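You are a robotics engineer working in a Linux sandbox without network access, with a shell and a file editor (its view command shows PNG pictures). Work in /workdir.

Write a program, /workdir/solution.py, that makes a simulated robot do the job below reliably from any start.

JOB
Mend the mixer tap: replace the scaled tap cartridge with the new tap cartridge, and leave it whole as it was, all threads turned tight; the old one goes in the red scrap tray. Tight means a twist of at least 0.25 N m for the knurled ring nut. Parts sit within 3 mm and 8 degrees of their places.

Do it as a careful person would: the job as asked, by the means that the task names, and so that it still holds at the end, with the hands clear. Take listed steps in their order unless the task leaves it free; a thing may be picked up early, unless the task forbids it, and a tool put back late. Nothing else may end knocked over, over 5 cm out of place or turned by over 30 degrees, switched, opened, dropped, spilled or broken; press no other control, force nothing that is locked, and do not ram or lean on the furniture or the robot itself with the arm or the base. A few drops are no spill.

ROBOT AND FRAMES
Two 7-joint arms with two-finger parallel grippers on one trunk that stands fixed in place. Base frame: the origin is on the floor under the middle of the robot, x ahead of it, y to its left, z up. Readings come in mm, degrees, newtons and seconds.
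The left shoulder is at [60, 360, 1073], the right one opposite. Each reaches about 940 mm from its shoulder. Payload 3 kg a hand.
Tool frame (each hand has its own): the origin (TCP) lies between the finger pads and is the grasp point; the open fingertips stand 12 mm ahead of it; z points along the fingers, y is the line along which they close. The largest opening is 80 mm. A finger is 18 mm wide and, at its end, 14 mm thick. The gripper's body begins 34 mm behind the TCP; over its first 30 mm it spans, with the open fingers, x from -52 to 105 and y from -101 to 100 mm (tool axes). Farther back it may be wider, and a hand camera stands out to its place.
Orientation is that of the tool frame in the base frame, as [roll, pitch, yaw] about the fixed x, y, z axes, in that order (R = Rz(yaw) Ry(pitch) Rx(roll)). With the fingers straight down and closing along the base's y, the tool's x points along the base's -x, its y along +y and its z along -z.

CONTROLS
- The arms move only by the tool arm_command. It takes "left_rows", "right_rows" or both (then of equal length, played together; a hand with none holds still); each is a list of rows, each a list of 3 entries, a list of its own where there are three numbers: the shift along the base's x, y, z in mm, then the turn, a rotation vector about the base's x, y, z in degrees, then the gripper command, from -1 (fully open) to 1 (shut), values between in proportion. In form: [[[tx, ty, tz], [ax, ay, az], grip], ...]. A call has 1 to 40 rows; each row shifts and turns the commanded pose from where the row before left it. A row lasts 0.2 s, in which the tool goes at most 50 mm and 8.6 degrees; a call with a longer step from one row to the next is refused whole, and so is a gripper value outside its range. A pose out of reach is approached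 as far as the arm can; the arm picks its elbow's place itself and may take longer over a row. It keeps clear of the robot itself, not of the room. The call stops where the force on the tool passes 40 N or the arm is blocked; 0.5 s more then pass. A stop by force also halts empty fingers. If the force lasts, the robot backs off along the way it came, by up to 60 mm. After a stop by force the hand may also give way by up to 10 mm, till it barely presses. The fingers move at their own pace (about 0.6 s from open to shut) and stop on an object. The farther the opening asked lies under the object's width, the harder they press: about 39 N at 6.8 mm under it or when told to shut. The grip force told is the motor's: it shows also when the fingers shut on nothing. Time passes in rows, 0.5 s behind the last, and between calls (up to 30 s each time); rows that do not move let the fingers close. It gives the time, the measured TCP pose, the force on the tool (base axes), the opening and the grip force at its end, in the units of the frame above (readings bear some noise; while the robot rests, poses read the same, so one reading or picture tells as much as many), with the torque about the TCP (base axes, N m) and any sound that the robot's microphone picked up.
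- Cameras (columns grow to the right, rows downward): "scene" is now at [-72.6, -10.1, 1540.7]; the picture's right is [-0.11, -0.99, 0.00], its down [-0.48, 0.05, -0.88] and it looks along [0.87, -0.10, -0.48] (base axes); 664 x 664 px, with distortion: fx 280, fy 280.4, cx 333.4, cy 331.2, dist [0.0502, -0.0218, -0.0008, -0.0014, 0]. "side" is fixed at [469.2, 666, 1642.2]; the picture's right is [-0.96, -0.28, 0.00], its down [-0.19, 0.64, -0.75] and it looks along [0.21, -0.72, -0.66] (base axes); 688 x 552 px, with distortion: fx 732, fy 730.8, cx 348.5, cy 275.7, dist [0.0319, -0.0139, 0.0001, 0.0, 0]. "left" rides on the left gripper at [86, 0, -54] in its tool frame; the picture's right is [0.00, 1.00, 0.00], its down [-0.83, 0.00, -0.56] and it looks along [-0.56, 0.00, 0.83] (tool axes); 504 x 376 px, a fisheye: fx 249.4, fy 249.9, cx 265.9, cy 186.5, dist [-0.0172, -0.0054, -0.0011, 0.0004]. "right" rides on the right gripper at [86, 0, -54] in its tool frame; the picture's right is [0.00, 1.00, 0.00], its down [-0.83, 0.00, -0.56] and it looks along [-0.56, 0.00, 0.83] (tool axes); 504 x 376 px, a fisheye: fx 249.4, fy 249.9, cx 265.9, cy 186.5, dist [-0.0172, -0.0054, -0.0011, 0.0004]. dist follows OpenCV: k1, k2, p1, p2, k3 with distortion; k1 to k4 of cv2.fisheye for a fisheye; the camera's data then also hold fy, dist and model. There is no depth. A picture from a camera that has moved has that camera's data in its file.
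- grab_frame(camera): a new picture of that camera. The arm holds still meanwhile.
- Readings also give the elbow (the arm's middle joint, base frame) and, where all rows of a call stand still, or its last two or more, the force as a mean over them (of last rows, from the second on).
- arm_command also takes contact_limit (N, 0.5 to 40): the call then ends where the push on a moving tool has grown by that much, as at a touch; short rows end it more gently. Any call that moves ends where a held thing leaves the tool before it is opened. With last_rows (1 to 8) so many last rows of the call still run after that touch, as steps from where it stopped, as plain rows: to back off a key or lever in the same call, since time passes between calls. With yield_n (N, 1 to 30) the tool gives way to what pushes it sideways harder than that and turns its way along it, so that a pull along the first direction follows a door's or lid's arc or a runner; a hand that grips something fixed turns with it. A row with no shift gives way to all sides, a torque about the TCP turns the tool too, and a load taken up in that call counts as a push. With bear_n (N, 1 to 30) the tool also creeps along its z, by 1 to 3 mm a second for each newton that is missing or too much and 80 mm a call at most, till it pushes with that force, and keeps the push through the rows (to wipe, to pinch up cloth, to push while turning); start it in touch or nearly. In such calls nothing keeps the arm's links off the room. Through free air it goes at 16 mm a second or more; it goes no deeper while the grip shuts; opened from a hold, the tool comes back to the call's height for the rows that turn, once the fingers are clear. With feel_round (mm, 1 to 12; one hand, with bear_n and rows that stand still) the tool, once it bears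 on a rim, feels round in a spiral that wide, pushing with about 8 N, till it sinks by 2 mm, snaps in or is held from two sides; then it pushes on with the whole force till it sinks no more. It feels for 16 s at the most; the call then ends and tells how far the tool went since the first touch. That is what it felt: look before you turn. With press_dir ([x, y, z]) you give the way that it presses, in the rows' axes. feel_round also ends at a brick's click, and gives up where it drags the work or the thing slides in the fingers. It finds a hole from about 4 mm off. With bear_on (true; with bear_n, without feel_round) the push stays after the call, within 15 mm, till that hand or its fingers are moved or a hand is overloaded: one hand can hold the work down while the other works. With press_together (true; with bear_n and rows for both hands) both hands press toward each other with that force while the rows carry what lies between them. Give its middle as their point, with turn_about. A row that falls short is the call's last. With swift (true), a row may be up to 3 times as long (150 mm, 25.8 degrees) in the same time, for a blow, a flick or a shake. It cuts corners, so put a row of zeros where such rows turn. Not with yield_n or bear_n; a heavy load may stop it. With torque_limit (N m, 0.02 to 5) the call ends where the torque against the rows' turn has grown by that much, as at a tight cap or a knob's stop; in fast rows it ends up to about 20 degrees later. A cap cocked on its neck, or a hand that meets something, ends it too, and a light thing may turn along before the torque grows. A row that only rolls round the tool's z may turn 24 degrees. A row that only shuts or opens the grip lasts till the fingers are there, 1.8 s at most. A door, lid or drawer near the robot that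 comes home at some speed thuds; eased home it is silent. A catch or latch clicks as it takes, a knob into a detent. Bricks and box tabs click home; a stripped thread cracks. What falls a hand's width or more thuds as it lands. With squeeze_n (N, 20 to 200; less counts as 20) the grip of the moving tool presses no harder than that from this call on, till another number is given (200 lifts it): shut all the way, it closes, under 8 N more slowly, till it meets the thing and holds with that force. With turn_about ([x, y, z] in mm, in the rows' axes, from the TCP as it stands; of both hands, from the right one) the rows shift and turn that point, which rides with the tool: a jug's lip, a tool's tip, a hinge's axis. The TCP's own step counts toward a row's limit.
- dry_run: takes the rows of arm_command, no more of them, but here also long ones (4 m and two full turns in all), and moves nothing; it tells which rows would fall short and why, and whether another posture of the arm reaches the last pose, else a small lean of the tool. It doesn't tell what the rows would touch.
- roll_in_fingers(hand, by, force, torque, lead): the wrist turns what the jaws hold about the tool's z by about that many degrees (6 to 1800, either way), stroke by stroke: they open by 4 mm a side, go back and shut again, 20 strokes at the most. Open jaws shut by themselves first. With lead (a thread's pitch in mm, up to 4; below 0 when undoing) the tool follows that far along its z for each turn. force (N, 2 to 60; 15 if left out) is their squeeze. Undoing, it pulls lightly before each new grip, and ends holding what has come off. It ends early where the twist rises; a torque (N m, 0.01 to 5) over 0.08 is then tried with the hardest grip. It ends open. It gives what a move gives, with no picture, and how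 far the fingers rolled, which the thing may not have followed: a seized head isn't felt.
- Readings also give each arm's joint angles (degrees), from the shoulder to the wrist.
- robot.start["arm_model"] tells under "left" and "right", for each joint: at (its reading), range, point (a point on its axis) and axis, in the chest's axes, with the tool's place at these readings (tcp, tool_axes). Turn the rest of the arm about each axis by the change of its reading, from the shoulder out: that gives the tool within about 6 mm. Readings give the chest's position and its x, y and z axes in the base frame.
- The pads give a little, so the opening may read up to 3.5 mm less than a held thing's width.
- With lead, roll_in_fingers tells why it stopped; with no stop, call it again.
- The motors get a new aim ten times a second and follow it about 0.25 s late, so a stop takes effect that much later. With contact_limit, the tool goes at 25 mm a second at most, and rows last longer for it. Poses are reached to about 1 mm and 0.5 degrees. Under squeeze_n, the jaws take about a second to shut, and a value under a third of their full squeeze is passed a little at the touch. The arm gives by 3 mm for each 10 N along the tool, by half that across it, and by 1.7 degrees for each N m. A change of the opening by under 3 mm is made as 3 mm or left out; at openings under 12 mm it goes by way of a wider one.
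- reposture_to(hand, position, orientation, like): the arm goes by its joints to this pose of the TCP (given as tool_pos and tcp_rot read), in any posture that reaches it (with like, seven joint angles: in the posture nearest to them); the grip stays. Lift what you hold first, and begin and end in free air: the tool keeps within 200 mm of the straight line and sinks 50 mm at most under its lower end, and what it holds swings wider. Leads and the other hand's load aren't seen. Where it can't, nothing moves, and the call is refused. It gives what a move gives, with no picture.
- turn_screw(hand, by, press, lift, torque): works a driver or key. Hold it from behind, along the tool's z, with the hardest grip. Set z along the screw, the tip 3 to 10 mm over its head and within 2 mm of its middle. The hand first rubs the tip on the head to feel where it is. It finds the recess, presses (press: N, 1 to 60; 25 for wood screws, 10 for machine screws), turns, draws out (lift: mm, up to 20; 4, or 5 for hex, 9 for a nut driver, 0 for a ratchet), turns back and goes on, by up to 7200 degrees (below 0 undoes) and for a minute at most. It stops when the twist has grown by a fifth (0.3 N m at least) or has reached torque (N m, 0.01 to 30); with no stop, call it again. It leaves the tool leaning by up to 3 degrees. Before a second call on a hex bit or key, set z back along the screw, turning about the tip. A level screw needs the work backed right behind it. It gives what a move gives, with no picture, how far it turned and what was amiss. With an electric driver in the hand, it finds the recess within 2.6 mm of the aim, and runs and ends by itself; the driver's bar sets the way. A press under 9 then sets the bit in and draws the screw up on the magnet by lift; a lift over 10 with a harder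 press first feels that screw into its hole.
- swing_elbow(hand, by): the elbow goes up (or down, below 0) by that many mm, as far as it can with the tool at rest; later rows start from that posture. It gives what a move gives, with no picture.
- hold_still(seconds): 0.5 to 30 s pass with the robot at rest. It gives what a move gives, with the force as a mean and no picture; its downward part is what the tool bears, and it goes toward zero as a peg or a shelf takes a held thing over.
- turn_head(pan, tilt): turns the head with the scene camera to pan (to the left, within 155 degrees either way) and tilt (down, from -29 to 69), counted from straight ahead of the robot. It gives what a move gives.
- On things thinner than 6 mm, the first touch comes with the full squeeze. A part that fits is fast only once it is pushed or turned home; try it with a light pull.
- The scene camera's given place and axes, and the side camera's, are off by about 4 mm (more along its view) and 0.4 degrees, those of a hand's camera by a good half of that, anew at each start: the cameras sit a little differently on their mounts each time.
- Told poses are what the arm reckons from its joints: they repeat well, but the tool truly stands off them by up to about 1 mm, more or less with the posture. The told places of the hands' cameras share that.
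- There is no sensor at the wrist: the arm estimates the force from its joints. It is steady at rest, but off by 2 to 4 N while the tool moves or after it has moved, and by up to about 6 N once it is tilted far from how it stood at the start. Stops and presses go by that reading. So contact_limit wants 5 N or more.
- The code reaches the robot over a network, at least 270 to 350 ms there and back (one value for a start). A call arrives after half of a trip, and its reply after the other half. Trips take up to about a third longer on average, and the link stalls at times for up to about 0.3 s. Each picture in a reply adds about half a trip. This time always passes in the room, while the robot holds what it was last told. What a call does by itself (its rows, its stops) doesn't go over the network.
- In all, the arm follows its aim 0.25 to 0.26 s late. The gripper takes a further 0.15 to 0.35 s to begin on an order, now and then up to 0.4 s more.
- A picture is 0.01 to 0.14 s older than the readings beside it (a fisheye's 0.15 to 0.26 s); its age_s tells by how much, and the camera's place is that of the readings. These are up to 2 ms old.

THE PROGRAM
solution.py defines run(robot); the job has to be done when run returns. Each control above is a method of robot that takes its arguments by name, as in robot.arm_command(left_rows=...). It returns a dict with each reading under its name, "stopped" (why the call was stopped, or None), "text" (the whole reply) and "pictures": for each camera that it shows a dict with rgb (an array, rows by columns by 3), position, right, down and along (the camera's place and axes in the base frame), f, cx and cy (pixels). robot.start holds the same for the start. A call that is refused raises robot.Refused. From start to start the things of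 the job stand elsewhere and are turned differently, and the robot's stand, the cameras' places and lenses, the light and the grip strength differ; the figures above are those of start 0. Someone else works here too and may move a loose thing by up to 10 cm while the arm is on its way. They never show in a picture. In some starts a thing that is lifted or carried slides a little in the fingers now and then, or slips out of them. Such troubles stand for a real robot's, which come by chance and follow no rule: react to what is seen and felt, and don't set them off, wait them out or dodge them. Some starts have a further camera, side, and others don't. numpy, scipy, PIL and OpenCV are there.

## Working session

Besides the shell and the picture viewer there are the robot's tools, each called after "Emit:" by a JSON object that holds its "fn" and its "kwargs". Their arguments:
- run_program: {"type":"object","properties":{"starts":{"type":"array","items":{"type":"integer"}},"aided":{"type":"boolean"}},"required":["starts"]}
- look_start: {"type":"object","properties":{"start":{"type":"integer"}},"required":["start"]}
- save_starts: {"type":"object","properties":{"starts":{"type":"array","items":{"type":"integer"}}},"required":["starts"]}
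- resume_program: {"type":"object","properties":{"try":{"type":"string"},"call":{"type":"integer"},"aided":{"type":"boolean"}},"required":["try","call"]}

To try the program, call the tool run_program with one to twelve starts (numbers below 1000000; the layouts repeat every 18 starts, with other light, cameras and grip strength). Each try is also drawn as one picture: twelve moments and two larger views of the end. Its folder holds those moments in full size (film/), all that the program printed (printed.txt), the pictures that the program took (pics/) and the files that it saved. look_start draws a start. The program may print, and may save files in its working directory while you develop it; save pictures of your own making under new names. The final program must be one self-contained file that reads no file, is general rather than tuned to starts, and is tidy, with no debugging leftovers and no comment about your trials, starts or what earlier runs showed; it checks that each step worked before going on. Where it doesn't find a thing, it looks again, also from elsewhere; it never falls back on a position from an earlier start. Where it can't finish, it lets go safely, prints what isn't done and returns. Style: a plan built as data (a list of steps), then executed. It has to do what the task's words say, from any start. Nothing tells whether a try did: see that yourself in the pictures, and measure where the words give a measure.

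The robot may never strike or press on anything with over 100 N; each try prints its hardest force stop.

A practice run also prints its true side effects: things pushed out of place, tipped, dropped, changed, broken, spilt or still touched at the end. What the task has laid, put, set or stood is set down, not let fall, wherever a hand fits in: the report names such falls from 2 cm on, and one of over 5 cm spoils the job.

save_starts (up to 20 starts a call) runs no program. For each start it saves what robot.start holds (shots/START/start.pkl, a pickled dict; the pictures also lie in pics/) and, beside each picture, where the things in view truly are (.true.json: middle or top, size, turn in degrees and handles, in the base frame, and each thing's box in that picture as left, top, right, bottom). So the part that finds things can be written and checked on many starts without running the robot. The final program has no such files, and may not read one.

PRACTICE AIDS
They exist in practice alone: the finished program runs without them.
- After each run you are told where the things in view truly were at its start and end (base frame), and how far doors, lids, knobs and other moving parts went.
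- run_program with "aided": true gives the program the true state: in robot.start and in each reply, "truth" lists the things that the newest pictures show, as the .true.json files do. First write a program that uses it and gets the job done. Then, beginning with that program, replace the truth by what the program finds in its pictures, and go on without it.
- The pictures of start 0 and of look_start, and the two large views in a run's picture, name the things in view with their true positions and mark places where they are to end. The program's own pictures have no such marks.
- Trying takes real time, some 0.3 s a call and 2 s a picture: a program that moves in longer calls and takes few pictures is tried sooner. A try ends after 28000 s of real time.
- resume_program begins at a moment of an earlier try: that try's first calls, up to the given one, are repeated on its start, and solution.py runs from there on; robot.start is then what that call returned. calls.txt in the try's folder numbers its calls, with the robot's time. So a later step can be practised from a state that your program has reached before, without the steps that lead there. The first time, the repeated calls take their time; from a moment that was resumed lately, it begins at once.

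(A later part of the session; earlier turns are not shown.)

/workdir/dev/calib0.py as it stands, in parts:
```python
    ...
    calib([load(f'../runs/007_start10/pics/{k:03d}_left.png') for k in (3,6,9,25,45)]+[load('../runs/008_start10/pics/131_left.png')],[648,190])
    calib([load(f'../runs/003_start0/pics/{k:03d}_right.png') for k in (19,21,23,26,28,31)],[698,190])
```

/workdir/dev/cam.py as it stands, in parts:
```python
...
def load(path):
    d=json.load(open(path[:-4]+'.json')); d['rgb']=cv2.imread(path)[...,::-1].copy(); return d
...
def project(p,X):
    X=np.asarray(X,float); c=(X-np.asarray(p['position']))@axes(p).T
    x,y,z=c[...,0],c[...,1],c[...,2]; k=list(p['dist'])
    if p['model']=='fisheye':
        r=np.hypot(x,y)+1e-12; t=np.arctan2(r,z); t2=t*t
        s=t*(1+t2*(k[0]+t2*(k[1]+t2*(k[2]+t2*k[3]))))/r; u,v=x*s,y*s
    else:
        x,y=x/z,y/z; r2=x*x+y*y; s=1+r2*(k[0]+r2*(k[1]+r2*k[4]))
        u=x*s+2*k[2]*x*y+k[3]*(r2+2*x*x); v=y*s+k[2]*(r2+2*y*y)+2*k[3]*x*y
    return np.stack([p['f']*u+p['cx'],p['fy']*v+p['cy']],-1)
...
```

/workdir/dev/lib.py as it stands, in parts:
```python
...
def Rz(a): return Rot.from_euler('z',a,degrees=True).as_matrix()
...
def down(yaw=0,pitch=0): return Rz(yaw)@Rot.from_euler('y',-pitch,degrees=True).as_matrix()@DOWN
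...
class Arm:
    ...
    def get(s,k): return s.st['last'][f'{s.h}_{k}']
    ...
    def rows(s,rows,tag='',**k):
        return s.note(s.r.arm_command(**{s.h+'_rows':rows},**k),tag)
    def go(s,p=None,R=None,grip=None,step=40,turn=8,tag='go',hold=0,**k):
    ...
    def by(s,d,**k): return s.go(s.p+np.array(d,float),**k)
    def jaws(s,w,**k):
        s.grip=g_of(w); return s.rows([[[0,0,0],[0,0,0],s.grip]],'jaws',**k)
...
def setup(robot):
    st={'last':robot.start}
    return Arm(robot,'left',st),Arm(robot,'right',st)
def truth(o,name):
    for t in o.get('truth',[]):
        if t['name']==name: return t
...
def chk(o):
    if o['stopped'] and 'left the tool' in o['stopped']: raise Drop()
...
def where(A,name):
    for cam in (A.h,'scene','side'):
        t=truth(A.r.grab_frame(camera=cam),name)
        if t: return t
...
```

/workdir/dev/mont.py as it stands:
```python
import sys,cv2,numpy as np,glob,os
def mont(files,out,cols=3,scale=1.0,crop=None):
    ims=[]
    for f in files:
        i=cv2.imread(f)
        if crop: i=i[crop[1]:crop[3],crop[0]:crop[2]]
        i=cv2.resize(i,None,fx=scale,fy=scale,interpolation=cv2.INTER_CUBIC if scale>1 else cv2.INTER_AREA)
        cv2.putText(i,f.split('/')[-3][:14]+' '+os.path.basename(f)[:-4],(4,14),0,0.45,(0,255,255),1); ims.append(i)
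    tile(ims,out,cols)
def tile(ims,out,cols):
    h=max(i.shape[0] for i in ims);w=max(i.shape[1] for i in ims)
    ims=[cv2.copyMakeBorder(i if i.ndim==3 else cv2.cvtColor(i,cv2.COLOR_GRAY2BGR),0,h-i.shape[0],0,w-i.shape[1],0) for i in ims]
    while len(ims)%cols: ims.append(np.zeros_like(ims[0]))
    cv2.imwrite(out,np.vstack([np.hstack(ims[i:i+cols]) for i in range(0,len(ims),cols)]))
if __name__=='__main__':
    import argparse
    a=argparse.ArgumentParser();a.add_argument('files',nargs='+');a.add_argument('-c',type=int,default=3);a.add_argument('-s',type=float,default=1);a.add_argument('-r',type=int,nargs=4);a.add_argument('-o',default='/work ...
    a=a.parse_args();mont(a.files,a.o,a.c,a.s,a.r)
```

View /workdir/m.png

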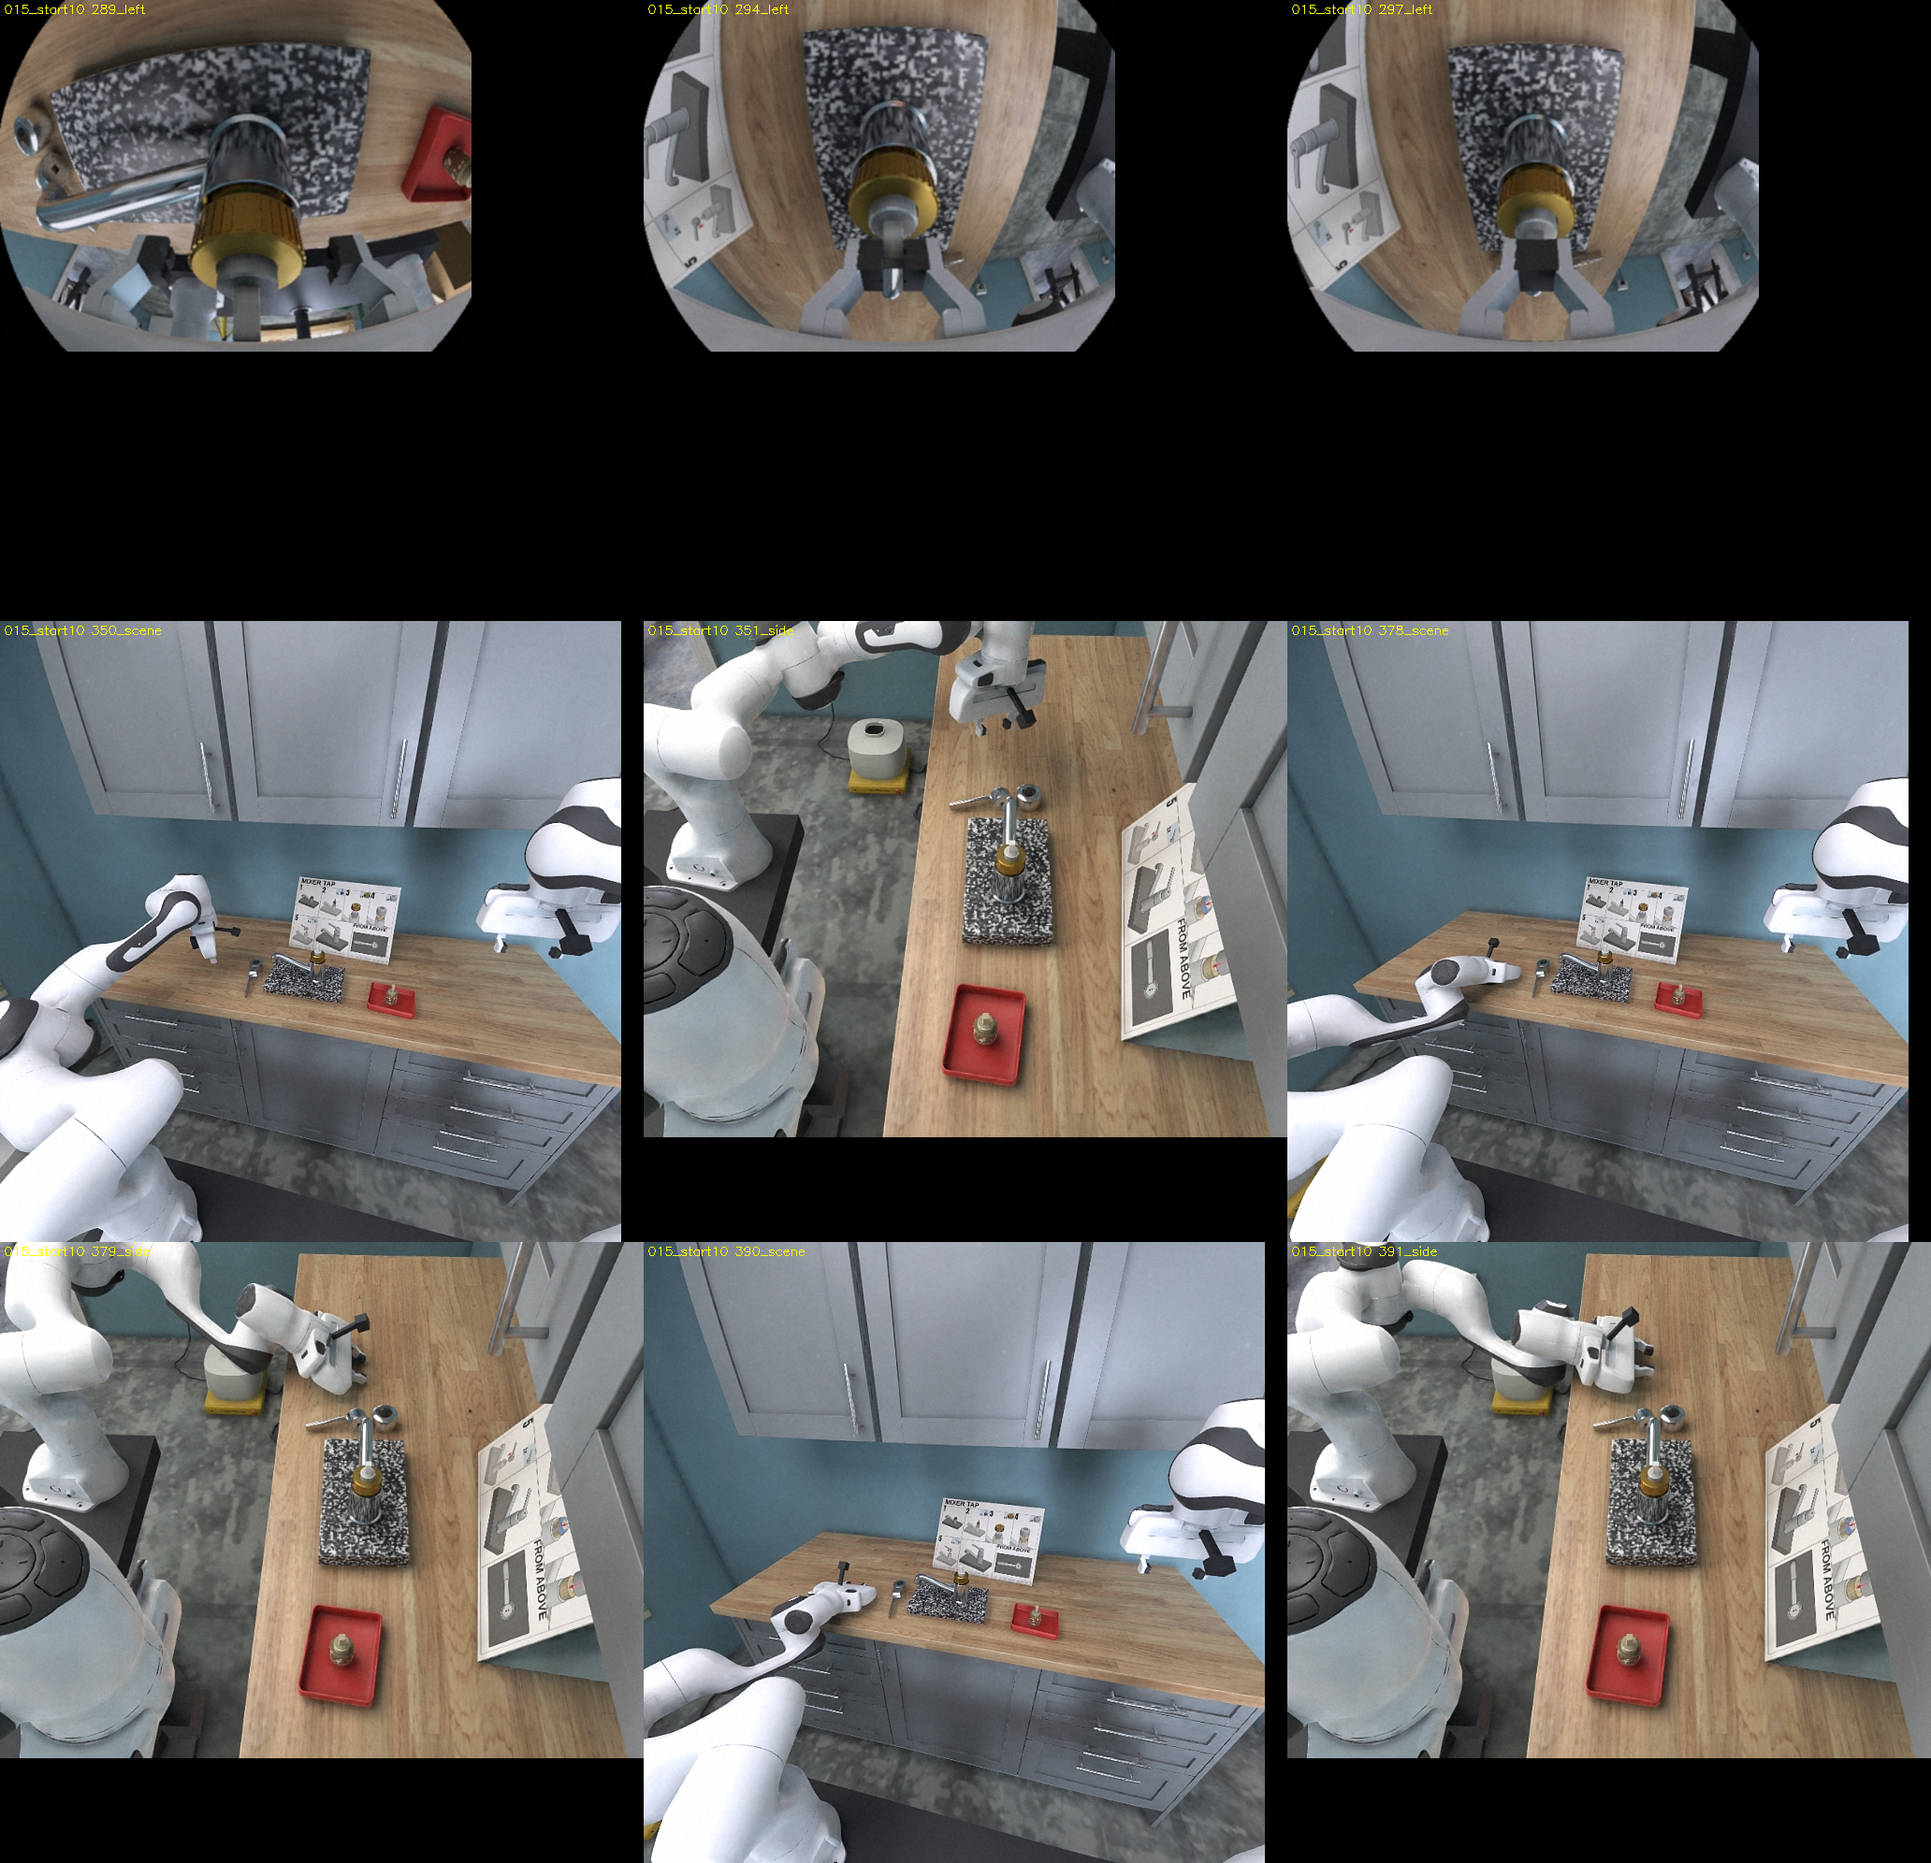

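```bash
cd /workdir; cat > dev/vplane.py <<'E'
from cam import *
from mont import tile
def vplane(f,c,z0,z1,half=40,mm=.2):
    p=load(f); d=np.array(p['position'][:2])-c; d/=np.linalg.norm(d); s=np.array([-d[1],d[0]])
    u=np.arange(-half,half,mm); z=np.arange(z1,z0,-mm)
    X=np.stack([c[0]+s[0]*u[None]+0*z[:,None],c[1]+s[1]*u[None]+0*z[:,None],z[:,None]+0*u[None]],-1)
    uv=project(p,X).astype(np.float32); im=cv2.remap(p['rgb'],uv[...,0],uv[...,1],cv2.INTER_CUBIC)[...,::-1].copy()
    im=np.clip(255*(im/255.)**.75,0,255).astype(np.uint8)
    for zz in range(int(z0//10+1)*10,int(z1),10):
        y=int((z1-zz)/mm); cv2.line(im,(0,y),(14,y),(0,255,255),1); cv2.putText(im,str(zz),(16,y+4),0,.35,(0,255,255),1)
    for uu in range(-half+10,half,10):
        x=int((uu+half)/mm); cv2.line(im,(x,0),(x,10),(0,255,255),1)
    print(f,p['position'],np.round(p['along'],2))
    return im
if __name__=='__main__':
    R='../runs/003_start0/pics/'
    tile([vplane(R+'019_right.png',np.array([698,150.]),900,1110,60,.25),vplane(R+'021_right.png',np.array([698,150.]),900,1110,60,.25)]+[vplane(R+f'{k:03d}_right.png',np.array([621,25.]),900,1000,30,.12) for k in (26,28,31)],'../m.png',3)
E
cd dev; python3 vplane.py
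```

```text
../runs/003_start0/pics/019_right.png [556.2, 150.8, 1124.9] [ 0.9  -0.   -0.44]
../runs/003_start0/pics/021_right.png [538.6, 150.8, 1047.5] [ 0.98  0.   -0.19]
../runs/003_start0/pics/026_right.png [533.8, 25.4, 1074.2] [ 0.56  0.   -0.83]
../runs/003_start0/pics/028_right.png [558.8, -33.8, 1053.7] [ 0.39  0.39 -0.83]
../runs/003_start0/pics/031_right.png [558.4, 85.1, 1054.5] [ 0.4  -0.4  -0.83]
```

View /workdir/m.png

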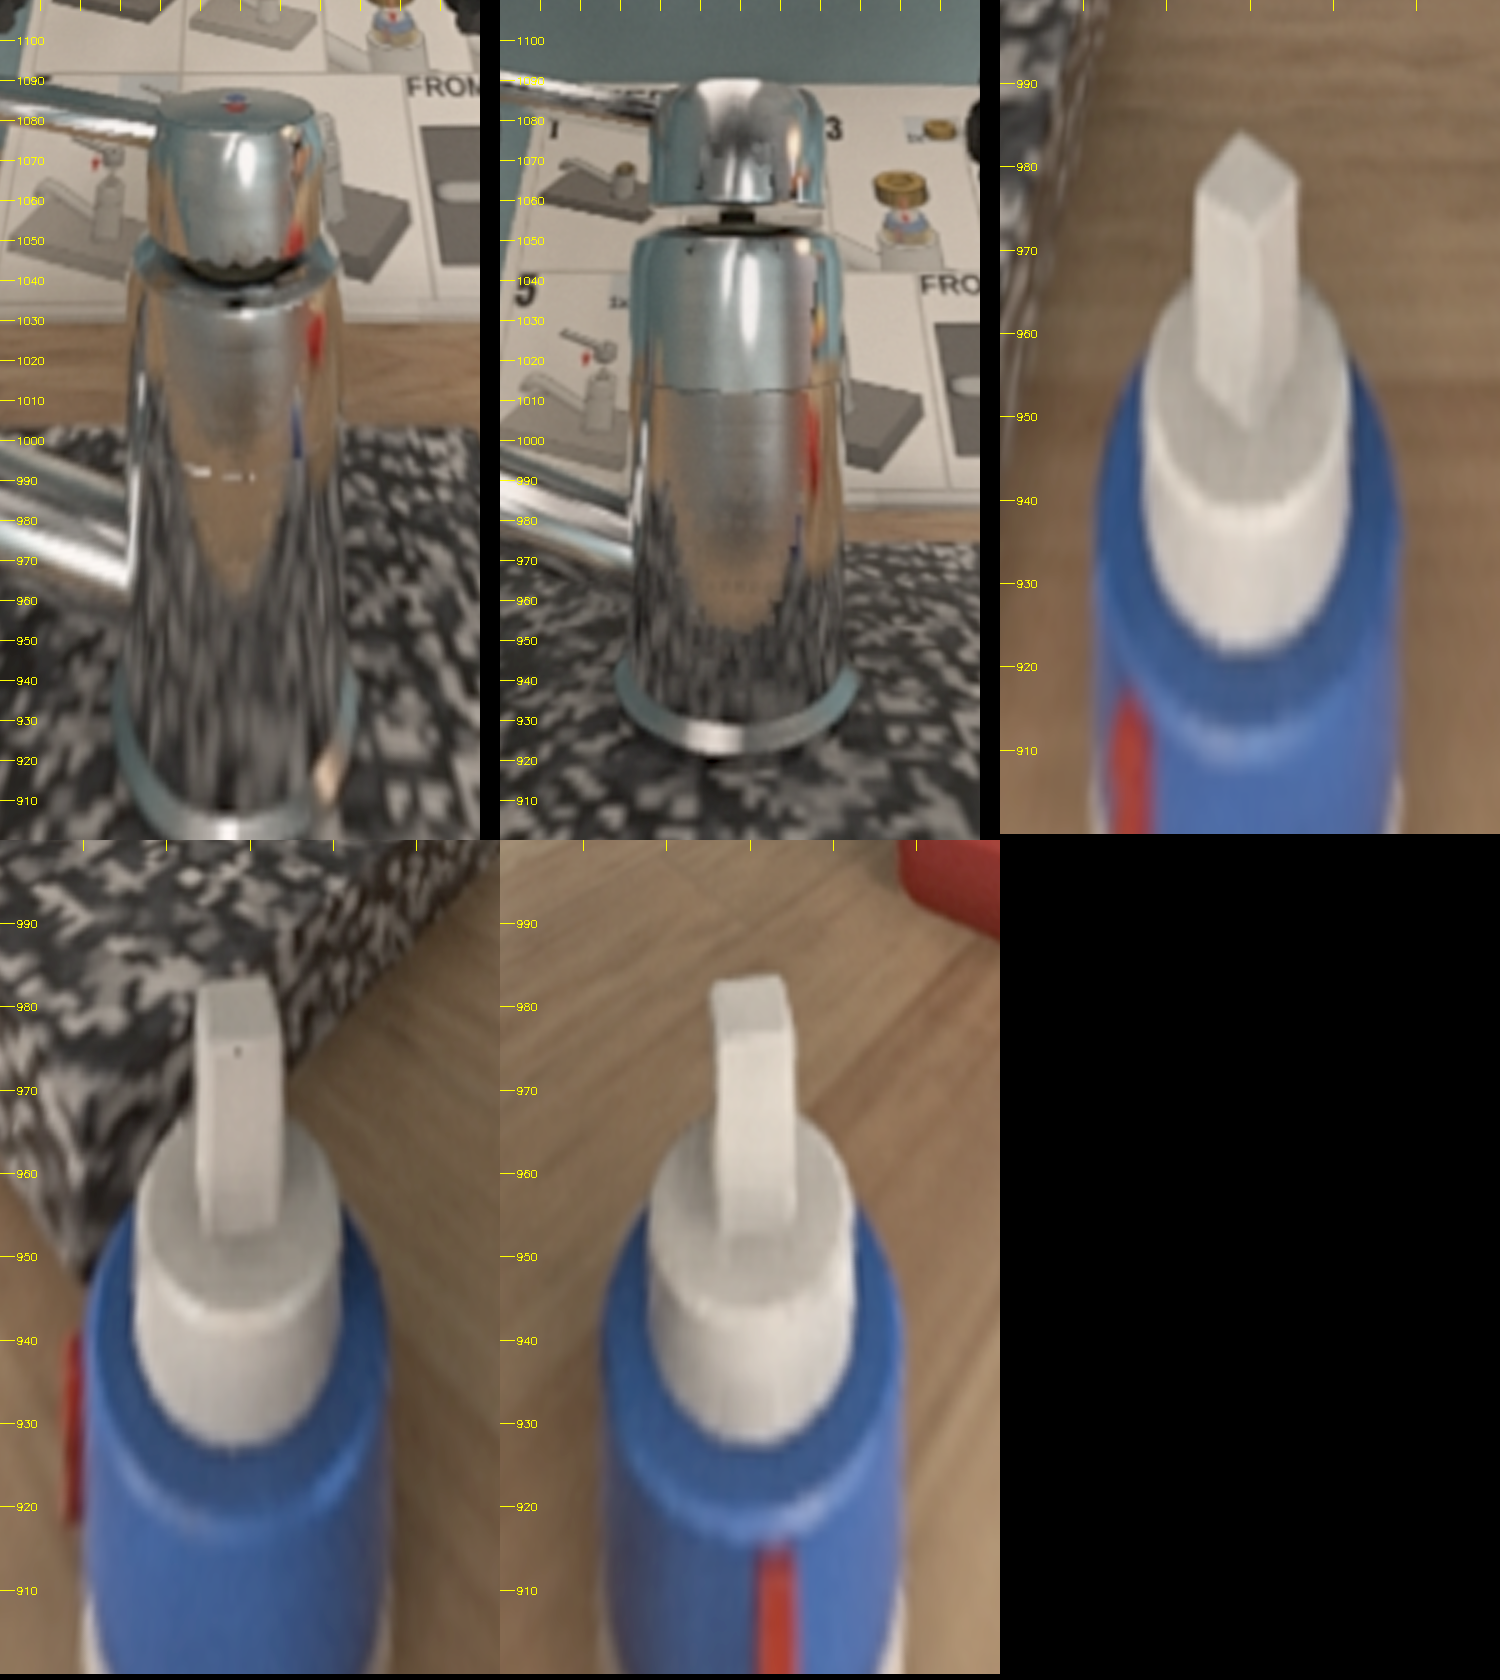

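```bash
cd /workdir; cat > dev/e13.py <<'E'
def run(robot):
    L,R=setup(robot)
    d=truth(robot.start,'tap dome'); T=np.array(d['centre'][:2]); base=d['yaw']+90
    rng=np.random.default_rng(int(abs(L.p.sum())*10))
    at=lambda z,c=T:[c[0],c[1],z]
    off=lambda dx,dy:T+Rz(base)[:2,:2]@[dx,dy]
    D=lambda y,p=0:down(base+y,p)
    log=[]
    def pic(tag,A=L):
        o=robot.grab_frame(camera=A.h); log.append(dict(tag=tag,pic=o['pictures'][A.h],truth=o['truth'],p=A.p,R=A.R,w=A.get('opening'),hand=A.h,q=A.get('joint angles'))); return o
    def save(): pickle.dump(dict(log=log,T=T,base=base,start=robot.start),open('data.pkl','wb'))
    L.go([L.p[0],L.p[1],1200],D(0)); L.go(at(1200,off(-150,0))); pic('over'); L.go(at(1125,off(-100,0)))
    for y in (60,0,-90): L.go(at(1125),D(y),turn=20 if y!=60 else 8); pic('tap')
    def views(name):
        t=None
        L.jaws(80); L.go(at(1130,L.p)); L.go(at(1130,L.p),D(0)); L.go(at(1130,off(-40,120)),D(0)); t=truth(pic('search'),name)
        t=t or where(L,name)
        if not t or t['centre'][2]<900 or np.hypot(t['centre'][0]-60,t['centre'][1]-360)>780 or t['centre'][0]>T[0]+110: print('LOST',name,t); return
        c=np.array(t['centre']); print('LIES',t)
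        dt=c[:2]-T; near=np.hypot(*(c[:2]-off(0,70)))<230
        z=max(c[2]+75,1070 if near else 0) if np.hypot(*dt)>40 else 1125
        if np.hypot(*dt)<160: z=max(z,1095)
        L.go(at(1130,c)); L.go(at(z,c),D(20)); pic('part '+name); L.go(at(z,c),D(-70),turn=20); pic('part '+name); L.go(at(1130,c),D(0))
    def toss(name,k):
        spots=[(0,330),(0,230),(-45,70),(20,-50),(0,420)]
        P=off(*spots[k]); z=1085 if k in (1,2,3) else 1040
        y=rng.uniform(-40,20); th=rng.uniform(45,70) if k in (0,4) else rng.uniform(20,45)
        if k in (2,3): z=1105
        chk(L.go(at(1115,P),D(y),step=25)); chk(L.go(at(z+15,P),D(y,th))); L.jaws(80); L.go(at(1130,P),D(0))
    def take(name,z,yaw,w,k,unscrew=False):
        L.go(at(1125),D(yaw)); L.jaws(w); pic('stage '+name); L.go(at(z+15),D(yaw),step=20); L.go(at(z),D(yaw),step=5); L.jaws(0); pic('seated '+name)
        if unscrew:
            for i in range(8):
                L.jaws(58); L.go(at(z),D(-130),turn=20); L.jaws(0); L.rows([[[0,0,.083],[0,0,20],1]]*9,'undo')
            L.jaws(58); L.go(at(z),D(0),turn=20); L.jaws(0); pic('free '+name)
        try:
            chk(L.by([0,0,16],step=3)); chk(L.go(at(1115 if z<1050 else 1135),step=20)); pic('held '+name); toss(name,k)
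        except Drop: print('SLIP')
        views(name); save()
    ks=rng.permutation(5)
    take('tap lever',1076,-90,65,ks[0]); take('tap dome',1044,0,72,ks[1]); take('knurled ring nut',1044.5,0,66,ks[2],True); take('scaled tap cartridge',1056.5,0,50,ks[3])
    L.go(at(1110),D(0)); pic('stage empty')
    t=truth(robot.start,'new tap cartridge')
    if t and np.hypot(t['centre'][0]-60,t['centre'][1]-360)<790 and t['centre'][0]<T[0]:
        c=t['centre']; L.go(at(1110,c),D(0)); L.go(at(1050,c),D(0)); pic('part new tap cartridge'); L.go(at(1050,c),D(-70),turn=20); pic('part new tap cartridge'); L.go(at(1050,c),D(0),turn=20)
        if np.hypot(*(c[:2]-T))>135 or c[0]<T[0]-100:
          try:
            L.jaws(50); L.go(at(960.5,c),D(0),step=10); L.jaws(0); chk(L.go(at(1115,c))); pic('held new tap cartridge'); toss('new',ks[4])
          except Drop: print('SLIP')
          views('new tap cartridge')
    L.go(at(1130,off(-40,120)),D(0)); pic('search'); save()
E
cat dev/lib.py dev/e13.py > solution.py; python3 - <<'E'
import pickle,numpy as np
for s in range(18):
    d=pickle.load(open(f'/workdir/shots/{s}/start.pkl','rb'))
    import json,glob
    th={}
    for f in glob.glob(f'/workdir/shots/{s}/pics/*.true.json'):
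        for t in json.load(open(f))['things']: th[t['name']]=t
    print(s,th['tap dome']['centre'][:2],'new',th['new tap cartridge']['centre'][:2],'tray',th['tray']['top'][:2],th['tray']['yaw'],'card',th.get('tap leaflet',{}).get('centre'),th.get('tap leaflet',{}).get('yaw'),th.get('tap leaflet',{}).get('size'),list(d['pictures']))
E
```

```text
0 [698.0, 150.0] new [621.0, 25.0] tray [622.0, -149.0] -79.0 card None None None ['scene', 'right', 'left', 'side']
1 [748.0, 150.0] new [727.0, 3.0] tray [778.0, -201.0] -125.0 card None None None ['scene', 'right', 'left', 'side']
2 [387.0, 529.0] new [486.0, 403.0] tray [638.0, 284.0] -29.0 card None None None ['scene', 'right', 'left', 'side']
3 [698.0, 100.0] new [580.0, -25.0] tray [762.0, -166.0] -87.0 card None None None ['scene', 'right', 'left', 'side']
4 [648.0, 50.0] new [522.0, -117.0] tray [657.0, -194.0] -113.0 card None None None ['scene', 'right', 'left', 'side']
5 [648.0, 50.0] new [728.0, -122.0] tray [679.0, -265.0] -90.0 card None None None ['scene', 'right', 'left', 'side']
6 [698.0, 100.0] new [657.0, -48.0] tray [808.0, -236.0] -99.0 card None None None ['scene', 'right', 'left', 'side']
7 [698.0, 100.0] new [650.0, -46.0] tray [783.0, -155.0] -2.0 card None None None ['scene', 'right', 'left', 'side']
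8 [698.0, 100.0] new [729.0, -101.0] tray [778.0, -248.0] -122.0 card None None None ['scene', 'right', 'left', 'side']
9 [648.0, 150.0] new [650.0, 6.0] tray [637.0, -190.0] -5.0 card None None None ['scene', 'right', 'left', 'side']
10 [648.0, 150.0] new [522.0, 143.0] tray [614.0, -97.0] 173.0 card None None None ['scene', 'right', 'left', 'side']
11 [648.0, 150.0] new [554.0, 99.0] tray [651.0, -52.0] -86.0 card None None None ['scene', 'right', 'left', 'side']
12 [648.0, 100.0] new [636.0, -75.0] tray [606.0, -201.0] -71.0 card None None None ['scene', 'right', 'left', 'side']
13 [748.0, 200.0] new [685.0, 50.0] tray [836.0, -123.0] -76.0 card None None None ['scene', 'right', 'left', 'side']
14 [648.0, 100.0] new [630.0, -121.0] tray [684.0, -265.0] -108.0 card None None None ['scene', 'right', 'left', 'side']
15 [698.0, 200.0] new [587.0, 27.0] tray [729.0, -13.0] -67.0 card None None None ['scene', 'right', 'left', 'side']
16 [748.0, 200.0] new [782.0, 35.0] tray [780.0, -152.0] -100.0 card None None None ['scene', 'right', 'left', 'side']
17 [698.0, 150.0] new [790.0, 185.0] tray [679.0, -119.0] 19.0 card None None None ['scene', 'right', 'left', 'side']
```

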